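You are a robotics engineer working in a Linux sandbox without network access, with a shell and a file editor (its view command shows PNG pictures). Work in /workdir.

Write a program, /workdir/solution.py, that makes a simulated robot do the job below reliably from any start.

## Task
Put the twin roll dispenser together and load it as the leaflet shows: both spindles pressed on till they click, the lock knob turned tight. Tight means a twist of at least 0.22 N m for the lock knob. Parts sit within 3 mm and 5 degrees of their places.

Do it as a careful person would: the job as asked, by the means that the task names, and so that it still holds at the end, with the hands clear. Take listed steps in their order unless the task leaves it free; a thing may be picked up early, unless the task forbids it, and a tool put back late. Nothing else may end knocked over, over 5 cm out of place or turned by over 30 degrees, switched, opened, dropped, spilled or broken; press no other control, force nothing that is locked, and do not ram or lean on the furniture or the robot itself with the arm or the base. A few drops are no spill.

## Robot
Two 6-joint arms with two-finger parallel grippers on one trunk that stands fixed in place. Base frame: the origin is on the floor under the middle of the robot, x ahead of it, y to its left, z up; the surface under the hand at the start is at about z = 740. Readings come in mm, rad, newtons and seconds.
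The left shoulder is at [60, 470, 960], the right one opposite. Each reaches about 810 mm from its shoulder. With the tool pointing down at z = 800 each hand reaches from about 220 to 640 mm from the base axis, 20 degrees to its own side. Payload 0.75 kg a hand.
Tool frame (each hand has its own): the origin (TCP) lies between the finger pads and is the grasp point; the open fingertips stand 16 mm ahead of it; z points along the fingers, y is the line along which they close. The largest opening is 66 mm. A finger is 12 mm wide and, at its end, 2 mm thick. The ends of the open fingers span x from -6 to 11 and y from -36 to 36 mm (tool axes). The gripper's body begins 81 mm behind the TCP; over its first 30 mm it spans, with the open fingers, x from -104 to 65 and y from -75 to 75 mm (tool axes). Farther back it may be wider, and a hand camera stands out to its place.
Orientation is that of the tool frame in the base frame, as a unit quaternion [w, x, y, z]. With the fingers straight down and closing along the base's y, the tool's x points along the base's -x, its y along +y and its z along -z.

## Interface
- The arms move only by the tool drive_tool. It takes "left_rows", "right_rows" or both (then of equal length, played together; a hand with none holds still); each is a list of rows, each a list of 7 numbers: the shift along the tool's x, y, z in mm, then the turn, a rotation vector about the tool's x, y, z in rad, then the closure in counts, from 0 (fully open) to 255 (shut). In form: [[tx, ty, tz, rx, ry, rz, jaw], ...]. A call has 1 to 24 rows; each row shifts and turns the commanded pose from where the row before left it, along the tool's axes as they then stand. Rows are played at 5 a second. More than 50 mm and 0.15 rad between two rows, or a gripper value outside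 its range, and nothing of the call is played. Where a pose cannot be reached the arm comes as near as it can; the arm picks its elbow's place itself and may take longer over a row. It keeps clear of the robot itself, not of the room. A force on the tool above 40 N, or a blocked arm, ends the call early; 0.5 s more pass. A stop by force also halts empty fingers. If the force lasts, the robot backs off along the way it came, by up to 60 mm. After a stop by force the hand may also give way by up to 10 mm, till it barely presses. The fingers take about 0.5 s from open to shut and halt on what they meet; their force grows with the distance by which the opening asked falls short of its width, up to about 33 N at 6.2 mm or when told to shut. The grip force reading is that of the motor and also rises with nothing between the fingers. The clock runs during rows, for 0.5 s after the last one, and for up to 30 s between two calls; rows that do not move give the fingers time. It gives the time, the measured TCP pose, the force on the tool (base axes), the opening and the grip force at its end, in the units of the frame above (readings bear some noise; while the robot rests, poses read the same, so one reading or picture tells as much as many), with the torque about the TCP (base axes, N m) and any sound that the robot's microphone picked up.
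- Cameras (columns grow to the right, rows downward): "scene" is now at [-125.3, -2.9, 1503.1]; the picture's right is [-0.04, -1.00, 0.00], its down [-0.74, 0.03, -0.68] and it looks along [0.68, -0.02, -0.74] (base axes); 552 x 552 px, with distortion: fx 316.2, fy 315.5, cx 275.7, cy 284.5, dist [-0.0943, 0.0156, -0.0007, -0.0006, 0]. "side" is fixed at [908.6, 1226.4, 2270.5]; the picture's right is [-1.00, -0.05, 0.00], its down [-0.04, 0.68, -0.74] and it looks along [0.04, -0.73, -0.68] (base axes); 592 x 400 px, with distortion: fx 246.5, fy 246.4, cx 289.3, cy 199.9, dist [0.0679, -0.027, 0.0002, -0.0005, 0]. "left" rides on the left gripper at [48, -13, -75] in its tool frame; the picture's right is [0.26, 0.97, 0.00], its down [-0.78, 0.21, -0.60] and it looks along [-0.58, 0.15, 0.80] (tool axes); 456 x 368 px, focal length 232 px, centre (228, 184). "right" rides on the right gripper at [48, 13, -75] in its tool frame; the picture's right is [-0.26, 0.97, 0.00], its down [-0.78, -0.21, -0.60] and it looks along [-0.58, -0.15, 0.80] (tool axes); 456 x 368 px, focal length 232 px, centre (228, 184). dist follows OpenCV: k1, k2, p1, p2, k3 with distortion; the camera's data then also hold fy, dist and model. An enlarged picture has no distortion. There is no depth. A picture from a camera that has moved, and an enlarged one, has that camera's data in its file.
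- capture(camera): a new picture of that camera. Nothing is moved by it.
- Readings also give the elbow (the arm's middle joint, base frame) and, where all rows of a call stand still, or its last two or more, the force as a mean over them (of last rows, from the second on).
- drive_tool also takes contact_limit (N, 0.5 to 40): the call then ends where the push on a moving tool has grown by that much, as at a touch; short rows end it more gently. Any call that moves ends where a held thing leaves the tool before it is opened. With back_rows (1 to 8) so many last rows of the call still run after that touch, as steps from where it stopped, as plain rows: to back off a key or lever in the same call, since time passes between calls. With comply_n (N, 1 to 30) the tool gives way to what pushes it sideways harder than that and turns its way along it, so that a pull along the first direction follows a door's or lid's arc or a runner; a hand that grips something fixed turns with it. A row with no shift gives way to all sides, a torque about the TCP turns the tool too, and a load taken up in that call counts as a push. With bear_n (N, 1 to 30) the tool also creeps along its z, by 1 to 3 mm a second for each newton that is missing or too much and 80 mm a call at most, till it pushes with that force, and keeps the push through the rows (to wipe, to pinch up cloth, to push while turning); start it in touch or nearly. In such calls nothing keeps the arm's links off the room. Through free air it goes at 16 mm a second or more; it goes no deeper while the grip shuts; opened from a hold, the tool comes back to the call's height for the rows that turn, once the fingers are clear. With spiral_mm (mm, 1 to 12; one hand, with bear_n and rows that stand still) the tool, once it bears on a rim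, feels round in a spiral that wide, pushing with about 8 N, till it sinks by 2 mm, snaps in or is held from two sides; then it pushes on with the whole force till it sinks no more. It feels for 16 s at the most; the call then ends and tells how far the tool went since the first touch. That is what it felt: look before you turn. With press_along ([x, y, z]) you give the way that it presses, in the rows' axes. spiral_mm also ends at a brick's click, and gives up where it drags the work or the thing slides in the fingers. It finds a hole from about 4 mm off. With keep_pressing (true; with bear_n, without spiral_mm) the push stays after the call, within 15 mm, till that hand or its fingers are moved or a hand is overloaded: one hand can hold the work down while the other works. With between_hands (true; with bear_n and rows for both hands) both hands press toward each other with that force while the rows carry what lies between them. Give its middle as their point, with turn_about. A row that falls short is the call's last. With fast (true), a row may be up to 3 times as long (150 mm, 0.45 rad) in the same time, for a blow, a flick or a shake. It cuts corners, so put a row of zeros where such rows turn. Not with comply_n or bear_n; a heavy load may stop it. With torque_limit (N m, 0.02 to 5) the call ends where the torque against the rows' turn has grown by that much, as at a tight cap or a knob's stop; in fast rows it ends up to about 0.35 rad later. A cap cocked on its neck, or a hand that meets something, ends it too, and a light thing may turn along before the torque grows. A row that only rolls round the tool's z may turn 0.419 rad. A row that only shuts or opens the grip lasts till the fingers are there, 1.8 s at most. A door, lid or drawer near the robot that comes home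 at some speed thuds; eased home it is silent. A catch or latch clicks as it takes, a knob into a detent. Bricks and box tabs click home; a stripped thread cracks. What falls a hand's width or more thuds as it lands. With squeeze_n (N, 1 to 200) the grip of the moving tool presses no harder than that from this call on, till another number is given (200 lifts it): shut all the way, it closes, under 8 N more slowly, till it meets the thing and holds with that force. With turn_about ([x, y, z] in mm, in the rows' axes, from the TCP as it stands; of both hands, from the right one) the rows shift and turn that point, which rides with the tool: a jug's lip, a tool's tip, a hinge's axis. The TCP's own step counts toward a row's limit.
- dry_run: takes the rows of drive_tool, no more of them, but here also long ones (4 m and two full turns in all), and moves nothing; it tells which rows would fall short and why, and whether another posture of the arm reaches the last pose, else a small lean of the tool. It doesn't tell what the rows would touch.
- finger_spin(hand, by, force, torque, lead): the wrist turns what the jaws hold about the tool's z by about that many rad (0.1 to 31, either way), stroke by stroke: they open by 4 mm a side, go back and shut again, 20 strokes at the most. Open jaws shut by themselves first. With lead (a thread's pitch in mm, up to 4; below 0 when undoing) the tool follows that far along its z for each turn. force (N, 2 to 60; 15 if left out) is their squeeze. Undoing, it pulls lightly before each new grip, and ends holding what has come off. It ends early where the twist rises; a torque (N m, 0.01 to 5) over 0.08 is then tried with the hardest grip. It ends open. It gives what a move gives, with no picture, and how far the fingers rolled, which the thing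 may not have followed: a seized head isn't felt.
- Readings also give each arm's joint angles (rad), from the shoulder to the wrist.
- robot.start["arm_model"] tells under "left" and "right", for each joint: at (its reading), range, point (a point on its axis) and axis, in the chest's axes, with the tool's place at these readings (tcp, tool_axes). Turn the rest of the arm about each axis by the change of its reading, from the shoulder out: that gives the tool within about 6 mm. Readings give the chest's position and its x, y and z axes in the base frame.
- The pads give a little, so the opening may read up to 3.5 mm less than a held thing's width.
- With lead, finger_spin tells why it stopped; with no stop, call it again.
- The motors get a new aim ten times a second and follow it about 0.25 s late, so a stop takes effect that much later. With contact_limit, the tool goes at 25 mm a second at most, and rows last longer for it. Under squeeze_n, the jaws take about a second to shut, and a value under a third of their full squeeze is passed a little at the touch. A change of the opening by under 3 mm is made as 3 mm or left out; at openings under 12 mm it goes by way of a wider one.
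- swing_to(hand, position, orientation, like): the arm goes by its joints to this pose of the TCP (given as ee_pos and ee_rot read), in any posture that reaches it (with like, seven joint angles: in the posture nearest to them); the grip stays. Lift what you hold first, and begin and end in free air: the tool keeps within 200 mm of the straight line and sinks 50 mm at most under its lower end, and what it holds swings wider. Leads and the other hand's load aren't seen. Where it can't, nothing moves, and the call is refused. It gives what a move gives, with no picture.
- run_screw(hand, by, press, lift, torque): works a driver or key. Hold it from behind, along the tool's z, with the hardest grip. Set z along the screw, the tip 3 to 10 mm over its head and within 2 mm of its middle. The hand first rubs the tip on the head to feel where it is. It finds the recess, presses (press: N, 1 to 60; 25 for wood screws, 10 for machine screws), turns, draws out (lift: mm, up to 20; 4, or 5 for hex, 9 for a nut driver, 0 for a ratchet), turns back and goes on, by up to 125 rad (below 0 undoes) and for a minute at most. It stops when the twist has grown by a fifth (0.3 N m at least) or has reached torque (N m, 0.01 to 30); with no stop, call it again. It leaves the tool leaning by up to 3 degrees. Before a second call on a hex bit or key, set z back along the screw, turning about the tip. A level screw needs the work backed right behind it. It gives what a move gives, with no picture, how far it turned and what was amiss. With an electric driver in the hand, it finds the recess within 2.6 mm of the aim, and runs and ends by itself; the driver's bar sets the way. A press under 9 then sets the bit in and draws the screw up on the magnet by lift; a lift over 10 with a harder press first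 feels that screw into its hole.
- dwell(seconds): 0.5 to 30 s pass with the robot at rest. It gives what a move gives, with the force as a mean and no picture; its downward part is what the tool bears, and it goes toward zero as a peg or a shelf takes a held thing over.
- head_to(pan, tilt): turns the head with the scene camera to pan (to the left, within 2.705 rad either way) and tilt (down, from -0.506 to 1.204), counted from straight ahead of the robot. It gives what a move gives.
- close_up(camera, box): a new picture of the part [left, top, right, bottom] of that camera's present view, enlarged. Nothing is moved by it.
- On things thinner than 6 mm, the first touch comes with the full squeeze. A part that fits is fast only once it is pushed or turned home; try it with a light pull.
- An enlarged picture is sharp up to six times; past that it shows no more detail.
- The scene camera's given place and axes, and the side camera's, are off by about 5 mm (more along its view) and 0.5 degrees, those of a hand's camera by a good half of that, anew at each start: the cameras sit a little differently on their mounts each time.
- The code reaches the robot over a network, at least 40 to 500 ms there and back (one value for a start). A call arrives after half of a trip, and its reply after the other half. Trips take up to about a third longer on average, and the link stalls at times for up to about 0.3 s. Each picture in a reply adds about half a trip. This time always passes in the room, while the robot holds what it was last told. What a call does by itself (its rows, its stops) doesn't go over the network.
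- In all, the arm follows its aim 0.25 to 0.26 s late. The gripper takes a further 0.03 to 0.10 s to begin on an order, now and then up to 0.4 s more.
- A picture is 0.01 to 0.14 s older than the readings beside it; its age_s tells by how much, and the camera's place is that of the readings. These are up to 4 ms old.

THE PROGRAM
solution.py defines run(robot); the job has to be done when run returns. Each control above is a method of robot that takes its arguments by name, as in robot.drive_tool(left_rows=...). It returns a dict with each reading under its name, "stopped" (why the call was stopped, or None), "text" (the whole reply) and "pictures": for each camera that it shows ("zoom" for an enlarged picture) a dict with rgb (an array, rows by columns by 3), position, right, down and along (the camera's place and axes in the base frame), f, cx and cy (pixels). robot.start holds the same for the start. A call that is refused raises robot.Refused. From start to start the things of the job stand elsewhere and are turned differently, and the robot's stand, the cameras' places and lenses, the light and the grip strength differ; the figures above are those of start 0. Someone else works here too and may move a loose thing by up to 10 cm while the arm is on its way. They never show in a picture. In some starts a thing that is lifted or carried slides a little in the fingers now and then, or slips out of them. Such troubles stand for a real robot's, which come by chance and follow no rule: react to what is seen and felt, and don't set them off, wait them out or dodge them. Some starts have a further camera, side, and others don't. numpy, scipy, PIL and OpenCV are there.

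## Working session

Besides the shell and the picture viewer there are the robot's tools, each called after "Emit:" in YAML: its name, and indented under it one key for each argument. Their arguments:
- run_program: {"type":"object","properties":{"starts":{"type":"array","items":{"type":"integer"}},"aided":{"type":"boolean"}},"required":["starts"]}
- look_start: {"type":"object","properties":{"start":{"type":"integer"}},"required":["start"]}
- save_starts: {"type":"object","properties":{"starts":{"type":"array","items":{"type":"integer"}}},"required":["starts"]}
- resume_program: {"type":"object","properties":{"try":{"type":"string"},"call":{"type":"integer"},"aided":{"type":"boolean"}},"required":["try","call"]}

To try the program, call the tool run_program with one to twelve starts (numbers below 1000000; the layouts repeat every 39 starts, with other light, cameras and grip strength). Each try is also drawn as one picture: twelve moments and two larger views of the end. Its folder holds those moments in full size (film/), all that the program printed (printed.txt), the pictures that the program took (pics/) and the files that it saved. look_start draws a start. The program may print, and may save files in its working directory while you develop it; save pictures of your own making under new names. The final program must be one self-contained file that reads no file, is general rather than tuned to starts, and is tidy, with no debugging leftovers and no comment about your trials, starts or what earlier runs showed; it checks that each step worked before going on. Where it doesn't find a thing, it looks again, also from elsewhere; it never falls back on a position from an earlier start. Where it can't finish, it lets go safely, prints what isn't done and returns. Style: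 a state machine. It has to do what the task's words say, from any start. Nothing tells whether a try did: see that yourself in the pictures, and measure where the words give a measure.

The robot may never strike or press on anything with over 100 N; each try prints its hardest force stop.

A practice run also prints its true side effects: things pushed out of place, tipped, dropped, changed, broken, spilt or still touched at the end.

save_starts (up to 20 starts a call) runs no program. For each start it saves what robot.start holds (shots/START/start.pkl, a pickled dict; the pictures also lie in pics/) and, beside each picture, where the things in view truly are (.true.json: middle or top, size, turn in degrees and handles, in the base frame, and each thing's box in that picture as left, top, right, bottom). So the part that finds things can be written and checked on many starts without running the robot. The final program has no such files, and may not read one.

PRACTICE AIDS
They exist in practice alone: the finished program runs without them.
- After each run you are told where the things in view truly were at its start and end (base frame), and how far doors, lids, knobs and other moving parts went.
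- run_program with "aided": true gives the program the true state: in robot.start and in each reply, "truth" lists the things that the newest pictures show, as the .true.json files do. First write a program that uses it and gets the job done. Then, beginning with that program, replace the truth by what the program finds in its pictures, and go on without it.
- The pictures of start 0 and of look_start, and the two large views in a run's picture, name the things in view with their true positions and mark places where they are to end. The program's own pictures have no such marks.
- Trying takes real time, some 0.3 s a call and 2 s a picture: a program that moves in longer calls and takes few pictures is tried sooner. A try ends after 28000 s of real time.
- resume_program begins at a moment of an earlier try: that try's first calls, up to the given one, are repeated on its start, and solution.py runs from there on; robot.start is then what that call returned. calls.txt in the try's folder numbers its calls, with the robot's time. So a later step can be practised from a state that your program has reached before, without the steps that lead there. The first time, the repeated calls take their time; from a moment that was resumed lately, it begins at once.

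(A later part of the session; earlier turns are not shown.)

```bash
cd /workdir; cat src/60_plan*
```

```text
# ----------------------------------------------------------------- planning

@dataclass
class Handling:
    """How a kind of part is held.

    One of the spots (in the part's frame) is brought to one of the contacts (in the
    tool frame) with the fingers leaning by one of the pitches (degrees). They come
    and go with the opening, and hold the width with the squeeze (N).
    """
    spots: list
    contacts: list
    pitches: range
    width: float
    opening: float
    squeeze: float = 200.0


HANDLING = {
    PLATE: Handling([(0, 0, 131)], [(4, 0, 7)], range(-20, 56, 15), 8, 36),
    SPINDLE: Handling([(0, 0, z) for z in (20, 70, 84)], [(4, 0, 4)], range(-45, 56, 10), 36, 62),
    RING: Handling([(0, 0, 8)], [(4, 0, 9.5)], range(-30, 41, 10), 56, 66),
    ROLL: Handling([(0, 0, 80), (0, 0, 90)], [(4, -36, 5), (4, 36, 5)], range(-30, 31, 15), 30, 46, 8),
    SHUTTER: Handling([(x, 0, 80) for x in (-28, 28)], [(4, 0, 8)], range(-40, 41, 10), 4, 12),
    COVER: Handling([(0, 0, 123)], [(4, 0, 10)], range(-30, 41, 10), 42, 60),
    KNOB: Handling([(0, 0, 15)], [(0, 0, 7)], range(-40, 41, 20), 33, 46),
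}
PICK_HOVER = 50.0
FARTHEST = 690.0
CLEARING = 2.0
PARKED = np.array([-0.78, -0.39, 1.9, 0.0, 1.63, 0.0])


@dataclass(eq=False)
class Seat:
    """A part's place in the plate's frame.

    A hand serves it up to reach from its shoulder. The part starts to go in
    at mouth above it, and may be let go from drop above it.
    """
    shape: Shape
    pose: np.ndarray
    reach: float
    mouth: float
    drop: float = 0.0
    part: Thing = None

    def goals(self):
        """The poses in the plate's frame in which a part fills this seat."""
        period = self.shape.period if self.shape in (SHUTTER, COVER) else 15 * DEG
        return self.pose @ turn(Z, np.arange(0, 2 * np.pi - 0.01, period))


def leaflet():
    """The seats in the order in which they are filled."""
    pegs = (-PEG_X, PEG_X)
    return [*(Seat(SPINDLE, shift(x, 0, FLOOR), 690, 16) for x in pegs),
            *(Seat(RING, shift(x, 0, FLOOR), 670, 104, 30) for x in pegs),
            *(Seat(ROLL, shift(x, 0, FLOOR + 10), 585, 94, 36) for x in pegs),
            Seat(SHUTTER, shift(*SLOT), 570, 13.6),
            Seat(COVER, shift(z=FLOOR), 640, POST_TOP - FLOOR),
            Seat(KNOB, shift(z=FLOOR + 131), 570, 8)]


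@dataclass(eq=False)
class Move:
    """A hand takes a thing by a grip (the tool's pose in the thing's frame) to a goal.

    With a seat the goal is in the plate's frame; without one it is a spot on the bench.
    The hand lets go from rise above the goal.
    """
    cost: float
    hand: Hand
    thing: Thing
    grip: np.ndarray
    goal: np.ndarray
    rise: float
    seat: Seat = None

    @property
    def hover(self):
        return self.seat.mouth + 7 if self.seat else 22.0


@functools.cache
def hand_points(width):
    return skin(gripper_bodies(width), 11)


def distance_from(side, poses):
    return length(poses[..., :2, 3] - shoulder(side)[:2])


def grips_for(thing):
    """Tool poses in a thing's frame by which it can be taken as it stands."""
    way, pose = HANDLING[thing.shape], thing.pose
    if lies(pose):
        skews = np.add.outer((0, 180), (-28, -14, 0, 14, 28)).reshape(-1, 1) * DEG
        facings = turn(Z, np.arctan2(pose[1, 2], pose[0, 2]) + skews) @ turn(X, np.array([-15, 0, 15]) * DEG)
    else:
        axes = make_pose(pose[:3, :3], 0) @ turn(X, np.pi * (lean(pose) > 90 * DEG))
        facings = axes @ turn(Z, np.arange(0, 360, {SHUTTER: 180, KNOB: 60}.get(thing.shape, 15)) * DEG)
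    attitudes = (facings.reshape(-1, 1, 4, 4) @ pointing(0, np.array(way.pitches) * DEG)).reshape(-1, 4, 4)
    tools = np.concatenate([shift(*spot) @ attitudes @ shift(*-np.array(contact))
                            for spot in carry(pose, np.array(way.spots)) for contact in way.contacts])
    tips = carry(tools, np.array([[x, side * (way.opening / 2 + 2), 16] for x in (-2, 10) for side in (-1, 1)]))
    back = np.maximum(thing.points[:, 2].min() + 1.5 - tips[..., 2].min(1), 0) / -tools[:, 2, 2]
    grips = (inverse(pose) @ tools @ shift(z=-back))[way.contacts[0][2] + back < 13.5]
    if thing.shape is ROLL:
        # Upright fingers go deep into the core; leaning ones would meet its rim there.
        grips = grips[(lean(grips) > 174 * DEG) == (grips[:, 2, 3] < 88)]
    if thing.shape is KNOB:
        # The lobes of a lying knob are turned any way, so it is set upright before it gets the grip for the post.
        grips = grips[(abs(grips[:, 2, 1]) < 0.05) & ~(lies(pose) & (lean(grips) > 174 * DEG))]
    if thing.shape is SPINDLE:
        points = carry(grips, hand_points(way.opening))
        beside = (points[..., 2] > -3) & (points[..., 2] < SPINDLE.high[2] + 3)
        grips = grips[~(beside & (length(points[..., :2]) < SPINDLE.high[0] + 2.5)).any(1)]
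    return grips


def grip_costs(shape, grips, seated):
    """What speaks against some grips, for a part that goes to its seat or that is only put down."""
    if shape is SPINDLE:
        skew, off_middle = abs(grips[:, 2, 1]), abs(grips[:, 2, 3] - 70)
        return np.where(seated & ((skew > 0.12) | (off_middle > 25)), np.inf, 6 * skew + off_middle / 30)
    if shape in (ROLL, KNOB):
        return np.where(lean(grips) > 174 * DEG, 0, np.inf if seated else 1)
    return 0.5 * grips[:, 0, 1] ** 2 * (shape is COVER)


def slanted(grips, inset=7.0, across=0.0, tilt=8.0):
    """Grips on the shutter once it is slanted about its corner under the fingers and set off from the slot's end."""
    end = np.sign(grips[..., 0, 3])
    corner = shift(end * SHUTTER.high[0])
    return corner @ shift(-end * inset, across) @ turn(Y, end * tilt * DEG) @ inverse(corner) @ grips


def due_for_rehold(shutter):
    """After every few mishaps the shutter is set right in the fingers, whatever the cameras show."""
    return shutter.mishaps % 3 == 2


def platform_depth(hand, tools, points):
    """How deep the robot takes its gripper to be in its platform; it goes by its own readings."""
    return KEEP_OUT.depth(tool_pose(hand.side, hand.rig.calibration.joints(hand.side, tools)), points)


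def levelled(poses, share):
    """Tool poses turned about the wrist, so that from the first to the last the load tilts no more than it must."""
    upward = unit(np.outer(1 - share, poses[0, 2, :3]) + np.outer(share, poses[-1, 2, :3]))
    upward = np.einsum("nij,nj->ni", poses[:, :3, :3], upward)
    righting = unit(np.cross(upward, (0, 0, 1))) * np.arccos(upward[:, 2:].clip(-1, 1))
    wrists = poses @ shift(z=-HAND)
    wrists[:, :3, :3] = Rotation.from_rotvec(righting).as_matrix() @ wrists[:, :3, :3]
    return wrists @ shift(z=HAND)


def arch_over(hand, poses, points, near, wide, load):
    """Raise a crossing until some points clear the near relief and, if the arm reaches, are well above the wide one.

    Gives the way up, across and down, the clearance that it lacks, and whether it is sound.
    """
    steps = np.arange(len(poses))
    slope = 10 * np.maximum(abs(steps - steps[:, None]) - 1, 0)
    ends = poses[[0, -1]]
    easy = min(575, 595 - 80 * load)
    stretches = length(hand.wrists(shift(z=near.depth(ends, points).clip(0) + 12) @ ends)).clip(easy, 601)
    stretches = np.interp(steps / steps[-1], (0, 0.4, 0.6, 1), (stretches[0], easy, easy, stretches[1]))

    def arch(need):
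        lift = (need.clip(0, 300) - slope).max(1)
        return np.minimum(np.maximum.accumulate(lift), np.maximum.accumulate(lift[::-1])[::-1])

    def raised(heights, at=steps):
        """Joint angles and poses that the arm takes to raise some poses, and how far it strays from the vertical."""
        aims = shift(z=heights) @ poses[at]
        q = hand.joints(aims, stretches[at])
        tools = hand.rig.calibration.tool(hand.side, q)
        miss = (tools - aims)[..., :3, :]
        return q, tools, length(miss[..., 3]) + 300 * length(miss[..., 2])

    ladder = np.arange(0, 240, 8.0)
    ceiling = np.r_[0, ladder][(raised(ladder[:, None])[2] < 60).cumprod(0).sum(0)]
    lift = least = wanted = np.zeros(len(poses))
    for again in range(3):
        _, tools, stray = raised(lift)
        if stray.max() > 1 or not again:
            touching = np.maximum(near.depth(tools, points) + 1.3 * near.margin,
                                  platform_depth(hand, tools, hand_points(hand.OPENING)) + 8)
            least = np.maximum(least, arch(lift + touching))
            wanted = np.maximum(wanted, arch(lift + wide.depth(tools, points) + 32))
            lift = np.maximum(least, np.minimum(wanted, (ceiling + slope).min(1)))
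    up, down = (np.r_[np.linspace(0, height, int(height / 16) + 2), height] for height in lift[[0, -1]])
    q, path, stray = raised(np.r_[up, lift[::3], down[::-1]], np.r_[[0] * len(up), steps[::3], [-1] * len(down)])
    sound = (within_limits(q, 0.08).all() and abs(np.diff(q, axis=0)).max() < 0.45 and stray.max() < 80
             and (near.depth(path[stray > 5], points) < 0).all())
    return path, np.maximum(wanted - lift, 0).mean() + stray.mean() / 8, sound


def route(hand, start, end, points, near, wide, load=0.0):
    """Tool poses from start to end that take some points over a relief, and whether that way is sound.

    The heavier the load, the less the arm stretches on the way.
    """
    first, last = hand.joints(np.array([start, end]))
    rows = int((abs(last - first) / (0.045, 0.08, 0.08, 0.1, 0.1, 0.1)).max()) + 4
    share = (1 - np.cos(np.linspace(0, np.pi, 3 * rows + 1))) / 2
    ways = []
    for level, tuck in itertools.product((True, False), (0, 0.3, 0.6)):
        bulge = np.outer(np.sin(np.pi * share), (0, -tuck, tuck, 0, 0, 0))
        poses = hand.rig.calibration.tool(hand.side, first + np.outer(share, last - first) + bulge)
        path, lack, sound = arch_over(hand, levelled(poses, share) if level else poses, points, near, wide, load)
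        ways.append((not sound, not level if sound else level, lack + 5 * tuck, path))
        if sound and lack < 1.5 or tuck == 0.6 and not min(way[0] for way in ways):
            break
    flawed, *_, path = min(ways, key=lambda way: way[:3])
    return path, not flawed


class Planner:
    """Finds moves for one thing among all the others."""

    def __init__(self, rig, bench, thing):
        self.rig, self.bench, self.thing = rig, bench, thing
        self.tight, self.near, self.wide = (bench.relief(margin, thing) for margin in (3, 9, 21))
        self.points = hand_points(HANDLING[thing.shape].opening)
        if thing.carrier:
            self.grips, self.picking = inverse(thing.local)[None], {thing.carrier: np.zeros(1)}
        else:
            grips = grips_for(thing)
            variety = min(thing.mishaps, 3) * np.random.default_rng(thing.mishaps).random(len(grips))
            tools = thing.pose @ grips
            picking = {hand: self.effort(hand, tools, variety + self.lifting(hand, tools), PICK_HOVER)[0]
                       for hand in rig.hands.values()}
            usable = np.isfinite(list(picking.values())).any(0)
            self.grips = grips[usable]
            self.picking = {hand: cost[usable] for hand, cost in picking.items() if np.isfinite(cost).any()}

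    def lifting(self, hand, tools):
        """What it costs that the shoulder may stall in lifting the thing from some tool poses."""
        excess = burden(hand.side, self.rig.calibration.joints(hand.side, tools), self.bench.mass(self.thing)) - 10.5
        return np.where(excess < 1.3, 14 * np.maximum(excess, 0) ** 2, np.inf)

    def strain(self, hand, tools, hover):
        """How awkward tool poses are; the heavier the thing, the more bent the elbow has to be."""
        q, above = (self.rig.calibration.joints(hand.side, shift(z=height) @ tools) for height in (0, hover))
        cost = strain(q) + strain(above) + 0.6 * (np.pi - lean(tools)) ** 2
        bend = q[..., 2] - 0.2 - 1.15 * self.bench.mass(self.thing)
        return np.where(bend > 0, cost + 40 * np.maximum(0.25 - bend, 0) ** 2, np.inf)

    def effort(self, hand, tools, cost, hover, drop=0.0):
        """Some costs plus what it takes to reach tool poses, and how far above each the hand has to stop."""
        cost = cost + np.zeros(tools.shape[:-2])
        cost[np.isfinite(cost)] += self.strain(hand, tools[np.isfinite(cost)], hover)
        tried = np.isfinite(cost) & (cost <= np.sort(cost, axis=None)[:1200][-1])
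        rise, crowded = np.full(cost.shape, np.inf), np.zeros(cost.shape)
        rise[tried] = np.maximum(self.tight.depth(tools[tried], self.points) + 1, 0)
        clear = rise <= drop
        clear[clear] = platform_depth(hand, tools[clear], self.points) < 0
        crowded[clear] = self.near.depth(tools[clear], self.points) > rise[clear]
        return np.where(clear, cost + rise / 25 + crowded, np.inf), rise

    def moves(self, goals, goal_costs, seat=None):
        """The best few moves of each hand to one of the goals."""
        frame = self.bench.one(PLATE).pose if seat else UPRIGHT
        hover, drop = (seat.mouth + 10, seat.drop) if seat else (PICK_HOVER, 8 * bool(self.thing.carrier))
        for hand, picking in self.picking.items() if len(goals) else ():
            cost = goal_costs[:, None] + picking + grip_costs(self.thing.shape, self.grips, bool(seat))
            if self.thing.shape is ROLL:
                # A roll swings round to leaning fingers, so its goal has to be in reach of upright ones too.
                cost[np.ix_(distance_from(hand.side, frame @ goals) > 560, lean(self.grips) < 174 * DEG)] = np.inf
            if self.thing.shape is SHUTTER and seat:
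                cost += self.strain(hand, frame @ goals[:, None] @ slanted(self.grips), hover)
            cost, rise = self.effort(hand, frame @ goals[:, None] @ self.grips, cost, hover, drop)
            for i in np.argsort(cost.min(1))[:12]:
                for j in np.argsort(cost[i])[:2]:
                    if np.isfinite(cost[i, j]):
                        yield Move(cost[i, j], hand, self.thing, self.grips[j], goals[i], rise[i, j], seat)

    def to_seats(self, seats):
        return [move for seat in seats for move in self.moves(seat.goals(), np.zeros(len(seat.goals())), seat)]

    def free_spots(self, rest, yaws, room, gone=()):
        """Poses in which the thing would rest on bare wood with some room around it, once some parts are gone."""
        x, y = np.mgrid[240:640:15, -660:661:15].reshape(2, -1, 1)
        spots = (shift(x, y, TABLE) @ turn(Z, yaws)).reshape(-1, 4, 4)
        free = cv2.erode(np.uint8(self.bench.bare), disc(6 / CELL)) > 0
        free &= self.bench.relief(room, self.thing, *gone).heights <= TABLE
        rim = cv2.convexHull(np.float32(carry(rest, self.thing.shape.points)[:, :2]))[:, 0]
        rim = along_loop(np.pad(rim, ((0, 0), (0, 1))), 20)[0]
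        for scale in (0, 0.33, 0.67, 1):
            centred = rim.mean(0) + scale * (rim - rim.mean(0))
            spots = spots[Relief.lookup(free, carry(spots, centred)).all(1)]
        return spots @ rest

    def crowding(self, spots, room, gone=()):
        """What it costs that some spots have no room around them; the knob rolls, so it also shuns the bench's edge."""
        cost = 1.0 * (self.bench.relief(room, self.thing, *gone).depth(spots, self.thing.shape.points[::3]) > 5)
        if self.thing.shape is KNOB:
            inland = CELL * cv2.distanceTransform(np.uint8(self.bench.top), cv2.DIST_L2, 3)
            cost += np.maximum(150 - Relief.lookup(inland, spots[:, :3, 3]), 0) / 50
        return cost

    def to_stopover(self, seats, station):
        """Moves that put the thing down where a hand can take it on to a seat of the plate at a station."""
        shape = self.thing.shape
        if shape is SHUTTER or not self.picking:
            return []
        grips = grips_for(Thing(shape, shift(z=TABLE) @ shape.rests[0]))
        goals = station @ np.concatenate([seat.goals() for seat in seats])
        fitting = {hand: self.effort(hand, goals[:, None] @ grips, grip_costs(shape, grips, True),
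                                     seats[0].mouth + 10, seats[0].drop)[0].min(0) for hand in self.rig.hands.values()}
        fitting = {hand: cost for hand, cost in fitting.items() if np.isfinite(cost).any()}
        spots = self.free_spots(shape.rests[0], np.arange(0, 360, 30) * DEG, 15)
        for hands in (self.picking, fitting):
            spots = spots[sum((distance_from(hand.side, spots) < FARTHEST for hand in hands), np.zeros(len(spots))) > 0]
        spots = spots[~in_the_way(shape, spots, station, 12)]
        spots = np.random.default_rng(0).permutation(spots)[:400]
        onward = np.full(len(spots), np.inf)
        for hand, cost in fitting.items():
            tools = spots[:, None] @ grips[np.isfinite(cost)]
            onward = np.minimum(onward, (cost[np.isfinite(cost)] + self.strain(hand, tools, PICK_HOVER)).min(1))
        onward += self.crowding(spots, 36) + in_the_way(shape, spots, station, 60)
        return list(self.moves(spots, onward + 3))

    def aside(self, parts, rest):
        """Moves that put the thing down well away from some parts; a held shutter rests only in its block."""
        if rest is SHUTTER.rests[0]:
            slots = self.bench.one(BLOCK).pose @ turn(Z, np.array([0, np.pi])) @ rest
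            return list(self.moves(slots, np.zeros(2))) if self.thing.carrier else []
        spots = np.random.default_rng(0).permutation(self.free_spots(rest, np.arange(0, 360, 30) * DEG, 21))[:400]
        nearest = np.min([length(spots[:, :3, 3] - thing.middle) for thing in (*parts, self.bench.one(PLATE))], 0)
        return list(self.moves(spots, np.maximum(400 - nearest, 0) / 50 + self.crowding(spots, 45)))

    def to_station(self, seats, limit, movable):
        """Moves that bring the plate to where its remoteness and the clearing of that spot cost less than a limit."""
        plate = self.thing
        spots = self.free_spots(UPRIGHT, heading(plate.pose) + np.arange(-180, 180, 10) * DEG, 15, movable)
        costs = remoteness(self.bench, seats, spots)
        spots, costs = spots[costs < limit], costs[costs < limit]
        costs += sum(CLEARING * in_the_way(part.shape, part.pose, spots) for part in movable)
        spots, costs = spots[costs < limit], costs[costs < limit]
        costs += abs(wrap(heading(spots) - heading(plate.pose))) + length(spots[:, :3, 3] - plate.pose[:3, 3]) / 400
        costs += 1.5 * self.crowding(spots, 30, movable) + 1.0 * self.crowding(spots, 60, movable)
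        best = np.argsort(costs)
        best = np.r_[best[:150], best[150::len(best) // 300 + 1]]
        return list(self.moves(spots[best], costs[best]))

    def carrying(self, move, start):
        """The route by which a move carries its thing from a tool pose to above its goal."""
        frame = self.bench.one(PLATE).pose if move.seat else UPRIGHT
        points = carry(inverse(self.thing.pose @ move.grip), skin(self.bench.with_riders(self.thing), 16))
        return route(move.hand, start, shift(z=move.hover) @ frame @ move.goal @ move.grip,
                     np.vstack([self.points, points]), self.near, self.wide, self.bench.mass(self.thing))

    def works(self, move):
        """Whether the hand gets to the thing, and with it to the goal."""
        pick = self.thing.pose @ move.grip
        parked = self.rig.calibration.tool(move.hand.side, PARKED)
        return self.carrying(move, pick)[1] and (self.thing.carrier or route(
            move.hand, parked, shift(z=PICK_HOVER) @ pick, self.points, self.near, self.wide)[1])


def in_the_way(shape, poses, stations, room=0.0):
    """Whether a part would be under the plate at a station, or too near it to be picked up later."""
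    corners = shape.points[::len(shape.points) // 24 + 1]
    points = carry(inverse(stations) @ poses, np.vstack([corners * (1, 1, share) for share in (0.25, 0.5, 0.75, 1)]))
    gap = (abs(points[..., :2]) - PLATE.high[:2]).max(-1).min(-1)
    return gap < room + (70 if shape is KNOB else 18)


def remoteness(bench, seats, plate_poses):
    """How hard it would be to fill some seats with the plate at these poses.

    The plate can be moved again before the closing, so until then the closing counts no more
    than such a move; with both rolls on, that move is about as much as an arm can lift.
    """
    loading = closing = 0
    for seat in seats:
        costs = []
        parts = bench.loose(seat.shape)
        distances = np.array([[distance_from(side, part.pose) for part in parts] or [0] for side in SIDES])
        for side, far in zip(SIDES, (distances > np.maximum(FARTHEST, distances.min(0))).mean(1)):
            beyond = distance_from(side, plate_poses @ seat.pose) - seat.reach
            costs.append((np.maximum(beyond + 60, 0) / 45) ** 2 + 20 * (beyond > 0)
                         + far * {SHUTTER: 100, ROLL: 40, KNOB: 20, COVER: 10}.get(seat.shape, 4))
        if seat.shape in (SHUTTER, COVER, KNOB):
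            closing = closing + np.minimum(*costs)
        else:
            loading = loading + np.minimum(*costs)
    rolls = sum(seat.shape is ROLL for seat in seats)
    return loading + np.minimum(closing, (np.inf, 25, 12)[rolls] + closing / 40)


@contextlib.contextmanager
def supposing(thing, local, carrier=None):
    """Plan as if a thing stood somewhere else."""
    before, thing.carrier, thing.local = (thing.carrier, thing.local), carrier, local
    try:
        yield
    finally:
        thing.carrier, thing.local = before


def first_that_works(options, sequel=None, tries=8):
    """The cheapest of some (move, planner) pairs that works and after which the sequel finds a way on."""
    for move, planner in sorted(options, key=lambda option: option[0].cost):
        if not planner.works(move):
            continue
        if move.seat or not sequel:
            return move
        with supposing(move.thing, move.goal):
            goes_on = sequel(move.thing)
        tries -= 1
        if goes_on or not tries:
            return move if goes_on else None
    return None


class Strategy:
    """Chooses the next move toward filling the empty seats in their order.

    The plate is brought to a station that both hands reach well; small parts that lie there
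    are put aside first. Then each part goes to its seat, by a stopover if it needs another grip.
    """

    def __init__(self, rig, bench, empty):
        self.rig, self.bench, self.empty = rig, bench, empty
        self.plate, self.shape = bench.one(PLATE), empty[0].shape

    def seats(self, shape):
        return [seat for seat in self.empty if seat.shape is shape]

    def next_move(self):
        held = next((thing for thing in self.bench.things if isinstance(thing.carrier, Hand)), None)
        if held:
            return self.going_on(held)
        for stray in filter(self.bench.astray, self.bench.things):
            if move := self.going_on(stray):
                return move
        parts = self.bench.loose(self.shape)
        if self.shape is KNOB:
            return self.fitting(parts) or self.turning_over(*parts) or self.making_room(parts)
        movable = [part for shape in (SPINDLE, RING, ROLL, KNOB) for part in self.bench.loose(shape)]
        hurdle = np.interp(self.bench.mass(self.plate), (0.27, 0.6, 0.7), (3, 8, 18))
        move = self.shifting_plate(remoteness(self.bench, self.empty, self.plate.pose) - hurdle, movable)
        if self.shape is COVER and not move and not self.knob_follows():
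            move = (self.clearing(self.bench.one(KNOB), self.plate.pose, lambda _: self.knob_follows())
                    or self.shifting_plate(np.inf, movable, lambda _: self.fitting(parts) and self.knob_follows()))
        return (move or self.fitting(parts) or self.making_room(parts)
                or self.shifting_plate(np.inf, movable, lambda _: self.fitting(parts)))

    def going_on(self, part):
        """The best move for a part in the hand or astray; after repeated mishaps it is put down for a new grip."""
        if part is self.plate:
            return self.shifting_plate(np.inf, []) or self.putting_aside(part)
        move = part.shape is self.shape and self.fitting([part])
        if part.shape is SHUTTER:
            return part.carrier and (not move or due_for_rehold(part)) and self.putting_aside(part, UPRIGHT) or move
        if move and not (part.carrier and part.mishaps > 1):
            return move
        return self.clearing(part, self.plate.pose) or self.putting_aside(part) or move

    def putting_aside(self, part, *rests):
        """A move that puts a part down anywhere, in one of some ways or else in any way that it can rest."""
        planner = Planner(self.rig, self.bench, part)
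        for rest in rests or part.shape.rests + part.shape.tumbles:
            if move := first_that_works([(move, planner) for move in planner.aside([], rest)]):
                return move
        return None

    def turning_over(self, knob, far=True):
        """A move that lays an overturned knob on its side, from where it can be set upright, or that leads to one."""
        if lean(knob.pose) < 30 * DEG:
            return None
        planner = Planner(self.rig, self.bench, knob)
        on_side, on_top = ([(move, planner) for move in planner.aside([], rest)] for rest in KNOB.tumbles[::2])
        return (first_that_works(on_side, lambda _: self.fitting([knob]), 16)
                or far and first_that_works(on_top, lambda _: self.turning_over(knob, False)))

    def knob_follows(self):
        """Whether the knob can still be fitted once the cover is on and the plate cannot be moved any more."""
        with supposing(self.bench.one(COVER), self.empty[0].pose, self.plate):
            return not self.bench.one(KNOB) or Strategy(self.rig, self.bench, self.empty[1:]).next_move()

    def fitting(self, parts, stopovers=True):
        """The best move for one of some parts toward its seat."""
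        seats, planners = self.seats(self.shape), [Planner(self.rig, self.bench, part) for part in parts]
        options = [(move, planner) for planner in planners for move in planner.to_seats(seats)]
        move = first_that_works(options)
        if stopovers and (not move or move.cost > 4.5):
            options += [(move, planner) for planner in planners for move in planner.to_stopover(seats, self.plate.pose)]
            move = first_that_works(options, lambda part: self.fitting([part], False))
        return move

    def clearing(self, part, station, sequel=None):
        """A move that takes a part out of the way of the plate at a station."""
        planner = Planner(self.rig, self.bench, part)
        moves = planner.to_stopover(self.seats(part.shape), station)
        return first_that_works([(move, planner) for move in moves], sequel, 3)

    def clearing_all(self, parts, station):
        """The first of the moves that take some parts out of the way; some may have to go before others can."""
        moves = [move for part in parts if (move := self.clearing(part, station))]
        stuck = [part for part in parts if all(move.thing is not part for move in moves)]
        with contextlib.ExitStack() as stack:
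            for move in moves:
                stack.enter_context(supposing(move.thing, move.goal))
            if not moves or stuck and not self.clearing_all(stuck, station):
                return None
        return min(moves, key=lambda move: move.cost)

    def making_room(self, parts):
        """A move of a neighbour after which one of some parts can be fitted."""
        others = [thing for thing in self.bench.things
                  if thing.shape is not self.shape and self.seats(thing.shape) and not thing.carrier]
        for thing in sorted(others, key=lambda thing: min(length(thing.middle - part.middle) for part in parts))[:3]:
            planner = Planner(self.rig, self.bench, thing)
            options = [(move, planner) for move in planner.aside(parts, thing.shape.rests[0])]
            if move := first_that_works(options, lambda _: self.fitting(parts), 2):
                return move
        return None

    def shifting_plate(self, limit, movable, sequel=None):
        """A move of the plate to a station that costs less than a limit, or of a part that lies there."""
        planner = Planner(self.rig, self.bench, self.plate)
        moves = planner.to_station(self.empty, limit, movable) if limit > 0 else []
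        for move in sorted(moves, key=lambda move: move.cost)[:24:2]:
            blockers = [part for part in movable if in_the_way(part.shape, part.pose, move.goal)]
            if not first_that_works([(move, planner)], None if blockers else sequel):
                continue
            if first := self.clearing_all(blockers, move.goal) if blockers else move:
                return first
        return None
```

```bash
cd /workdir; cat src/10_base.py src/25_calib.py; cat simplan.py
```

```text
"""Put the twin roll dispenser together and load it as its leaflet shows.

The program is a state machine (see Job). It calibrates the cameras and the
arms on the grain of the bench, finds the parts, carries the back plate to a
spot within good reach and then fits the spindles, brake rings, rolls, shutter,
cover and lock knob. Every step is checked before the next one begins.

Lengths are in mm and angles in rad. A pose is a 4 x 4 matrix in the base frame.
"""
import contextlib
import functools
import itertools
import re
from dataclasses import dataclass, field

import cv2
import numpy as np
from scipy.ndimage import gaussian_filter1d
from scipy.optimize import least_squares
from scipy.spatial import ConvexHull
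from scipy.spatial.transform import Rotation

TABLE = 740.0
DEG = np.pi / 180
X, Y, Z = 0, 1, 2


# ----------------------------------------------------------------- geometry

def turn(axis, angle):
    """Pose(s) turned about a coordinate axis."""
    angle = np.asarray(angle, float)
    pose = np.zeros(angle.shape + (4, 4))
    i, j = (axis + 1) % 3, (axis + 2) % 3
    pose[..., axis, axis] = pose[..., 3, 3] = 1
    pose[..., i, i] = pose[..., j, j] = np.cos(angle)
    pose[..., j, i] = np.sin(angle)
    pose[..., i, j] = -np.sin(angle)
    return pose


def shift(x=0.0, y=0.0, z=0.0):
    """Pose(s) shifted without a turn."""
    offset = np.stack(np.broadcast_arrays(x, y, z), -1)
    pose = np.broadcast_to(np.eye(4), offset.shape[:-1] + (4, 4)).copy()
    pose[..., :3, 3] = offset
    return pose


def make_pose(rotation, position):
    pose = np.eye(4)
    pose[:3, :3], pose[:3, 3] = rotation, position
    return pose


def nudge(step):
    """Pose from a shift and a rotation vector."""
    return make_pose(cv2.Rodrigues(np.asarray(step[3:], float))[0], step[:3])


def as_step(pose):
    """Shift and rotation vector of a pose."""
    return np.r_[pose[:3, 3], Rotation.from_matrix(pose[:3, :3]).as_rotvec()]


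def inverse(pose):
    return np.linalg.inv(pose)


def carry(pose, points):
    """Points (n, 3) taken along by pose(s)."""
    return points @ np.swapaxes(pose[..., :3, :3], -1, -2) + pose[..., None, :3, 3]


def length(vectors):
    return np.linalg.norm(vectors, axis=-1)


def unit(vectors):
    return vectors / np.maximum(length(vectors), 1e-9)[..., None]


def heading(pose):
    return np.arctan2(pose[..., 1, 0], pose[..., 0, 0])


def lean(pose):
    """Angle between a pose's z axis and the vertical."""
    return np.arccos(np.clip(pose[..., 2, 2], -1, 1))


def lies(pose):
    return 30 * DEG < lean(pose) < 150 * DEG


def wrap(angle):
    return (angle + np.pi) % (2 * np.pi) - np.pi


def pointing(yaw, pitch=0.0, roll=0.0):
    """Tool attitude: fingers down, leaning by pitch toward yaw, rolled about themselves."""
    return turn(Z, yaw) @ turn(Y, np.pi - np.asarray(pitch)) @ turn(Z, roll)


# --------------------------------------------------------------- kinematics

SIDES = {"left": -1.0, "right": 1.0}
UPPER_ARM = (59.55, 300.0)
FOREARM = 300.0
HAND = 199.7
JOINT_LOW = np.array([-1.5, -1.2, 0.47, -2.2, 0.26, -2.85])
JOINT_HIGH = np.array([1.5, 1.2, 2.75, 2.2, 2.10, 2.85])


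def shoulder(side):
    return np.array([60.0, -470.0 * SIDES[side], 960.0])


def link_poses(side, q):
    """Poses of the six links, each at its joint, and of the tool."""
    q, sign = np.asarray(q, float), SIDES[side]
    waist = shift(*shoulder(side)) @ turn(Z, sign * q[..., 0])
    upper = waist @ turn(Y, q[..., 1])
    elbow = upper @ shift(UPPER_ARM[0], 0, UPPER_ARM[1]) @ turn(Y, q[..., 2])
    fore = elbow @ shift(z=FOREARM) @ turn(Z, sign * q[..., 3])
    wrist = fore @ turn(Y, q[..., 4])
    hand = wrist @ turn(Z, sign * q[..., 5])
    return waist, upper, elbow, fore, wrist, hand, hand @ shift(z=HAND)


def tool_pose(side, q):
    return link_poses(side, q)[-1]


def joints_for(side, pose):
    """Elbow-up joint angles for tool pose(s); nan where the arm is too short."""
    sign = SIDES[side]
    wrist = pose[..., :3, 3] - HAND * pose[..., :3, 2] - shoulder(side)
    azimuth = np.arctan2(wrist[..., 1], wrist[..., 0])
    radius = length(wrist[..., :2])
    upper, crook = np.hypot(*UPPER_ARM), np.arctan2(*UPPER_ARM)
    cosine = (length(wrist) ** 2 - upper ** 2 - FOREARM ** 2) / (2 * upper * FOREARM)
    bend = np.arccos(np.where(abs(cosine) <= 1, cosine, np.nan))
    q1 = (np.arctan2(radius, wrist[..., 2]) - crook
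          - np.arctan2(FOREARM * np.sin(bend), upper + FOREARM * np.cos(bend)))
    rest = turn(Y, -(q1 + bend + crook)) @ turn(Z, -azimuth) @ pose
    return np.stack([sign * azimuth, q1, bend + crook,
                     sign * np.arctan2(rest[..., 1, 2], rest[..., 0, 2]),
                     np.arccos(np.clip(rest[..., 2, 2], -1, 1)),
                     sign * np.arctan2(rest[..., 2, 1], -rest[..., 2, 0])], -1)


def within_limits(q, slack=0.0):
    return ((q >= JOINT_LOW - slack) & (q <= JOINT_HIGH + slack)).all(-1)


def strain(q):
    """How awkward postures are: 0 well inside the joints' limits, inf beyond them."""
    room = np.minimum(q - JOINT_LOW, JOINT_HIGH - q)
    cost = np.square(np.maximum(1 - room / 0.35, 0)).sum(-1) + 0.15 * q[..., 3] ** 2
    cost += 25 * np.maximum(0.85 - q[..., 2], 0) ** 2
    return np.where(within_limits(q), cost, np.inf)


# -------------------------------------------------------------- calibration

class Calibration:
    """How far the cameras and the arms truly are from where they are read.

    The scene camera has a pose error. Each arm has a mount error, an offset in
    each joint and a pose error of its camera. All of them are fitted to the
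    bench grain as the hand cameras see it from several postures.
    """

    SCENE_SPREAD = np.array([4, 4, 6, 0.008, 0.008, 0.008])
    ARM_SPREAD = np.array([4, 4, 4, 0.008, 0.008, 1e-4,
                           0.02, 0.015, 0.015, 0.04, 0.04, 0.04,
                           2.5, 2.5, 2.5, 0.004, 0.004, 0.004])

    def __init__(self):
        self.sightings = []
        self.adopt(np.zeros(42))

    def adopt(self, values):
        self.values = values
        self.scene = nudge(values[:6] * self.SCENE_SPREAD)
        self.mount, self.offsets, self.camera = {}, {}, {}
        for side, part in zip(SIDES, values[6:].reshape(2, -1) * self.ARM_SPREAD):
            place = shift(*shoulder(side))
            self.mount[side] = place @ nudge(part[:6]) @ inverse(place)
            self.offsets[side] = part[6:12]
            self.camera[side] = nudge(part[12:])

    def tool(self, side, q):
        """True tool pose(s) at read joint angles."""
        return self.mount[side] @ tool_pose(side, q + self.offsets[side])

    def joints(self, side, pose):
        """Joint readings at which the tool truly has this pose."""
        return joints_for(side, inverse(self.mount[side]) @ pose) - self.offsets[side]

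    def camera_pose(self, camera, given, q=None):
        """True pose of a camera whose pose is given as read."""
        if camera == "scene":
            return given @ self.scene
        return self.tool(camera, q) @ inverse(tool_pose(camera, q)) @ given @ self.camera[camera]

    def add(self, view, given, q, matches, scene_pose):
        """Note the grain matches of a hand view against a map drawn from scene_pose."""
        pixels, points = (m[::len(m) // 50 + 1] for m in matches)
        self.sightings.append((view.camera, q, inverse(tool_pose(view.camera, q)) @ given,
                               (pixels - view.centre) / view.f, carry(inverse(scene_pose), points)))

    def knows(self, side):
        return sum(sighting[0] == side for sighting in self.sightings) >= 6

    def solve(self, scene_given):
        """Fit all errors to the sightings."""
        def misses(values):
            self.adopt(values)
            scene = self.camera_pose("scene", scene_given)
            out = [values]
            for side, q, on_tool, flat, rays in self.sightings:
                points = hit_level(scene[:3, 3], rays @ scene[:3, :3].T, TABLE)
                local = carry(inverse(self.tool(side, q) @ on_tool @ self.camera[side]), points)
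                out.append(((local[:, :2] / local[:, 2:] - flat) * 500).ravel())
            return np.concatenate(out)

        fit = least_squares(misses, self.values, max_nfev=5)
        self.adopt(least_squares(misses, fit.x, loss="soft_l1", f_scale=2.0, max_nfev=4).x)
import build,sys,time,tools; exec(build.src)
exec(open('viz.py').read())
np.set_printoptions(precision=2,suppress=True,linewidth=200)
class FakeRobot:
    Refused=Exception
    def __init__(s,k): s.start=tools.load(k)
def setup(k):
    J=Job(FakeRobot(k)); tr=tools.truth(k); B=J.bench; B.things=from_truth(tr)
    import an24; b=an24.Bench(); b.outline_top(an24.smap(k)); B.top=b.top
    for t in B.things: t.oriented=True
    for t in tr:
        if 'leaflet' in t['name']:
            s=t['size']; B.ground=Relief(B.ground,[(shift(*t['centre'][:2],TABLE)@turn(Z,t['yaw']*DEG),box((-s[0]/2,s[0]/2),(-s[1]/2,s[1]/2),(0,t['foot_top_z'][1]-TABLE)))],3).heights
    B.bare=B.top&(B.ground<=TABLE)
    for h in J.rig.hands.values(): h.q=PARKED.copy()
    return J
def play(k):
    J=setup(k); out=[]; t0=time.time()
    for n in range(26):
        try:
            if not J.empty: break
            J.choose()
        except Trouble as e: out.append('FAIL '+str(e)); break
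        m=J.move; t=m.thing; tool=J.goal()@m.grip
        ab={PLATE:'P',SPINDLE:'s',RING:'r',ROLL:'R',SHUTTER:'Sh',COVER:'C',KNOB:'k'}[t.shape]
        d='%s%s'%(ab,'<' if m.hand.side=='left' else '>')+('%.0f'%m.cost if m.cost>2.5 else '')
        if m.rise>18: d+='^'
        if not m.seat: d='['+d+' %d,%d'%tuple(m.goal[:2,3])+(' %d°'%(wrap(heading(m.goal)-heading(t.pose))/DEG) if t.shape is PLATE else '')+']'
        P=Planner(J.rig,J.bench,t).carrying(m,t.pose@m.grip)[0]; q=m.hand.joints(P); tl=lean(P@inverse(m.grip)).max()/DEG
        if t.shape is PLATE and J.bench.mass(t)>.5: d+='M%.2f'%J.bench.mass(t)
        b=burden(m.hand.side,q,J.bench.mass(t))
        if b.max()>10.6: d+='B%.1f,%.1f'%(b[0],b.max())
        if t.shape is not SPINDLE and tl>5: d+='t%.0f'%tl
        out.append(d); t.put_on(J.plate if m.seat else None); t.pose=J.goal()
        if m.seat: m.seat.part=t
    print(k,'%.0fs'%(time.time()-t0),' '.join(out),flush=True)
if __name__=='__main__':
    for k in (map(int,sys.argv[1:]) if len(sys.argv)>1 else range(39)): play(k)
```

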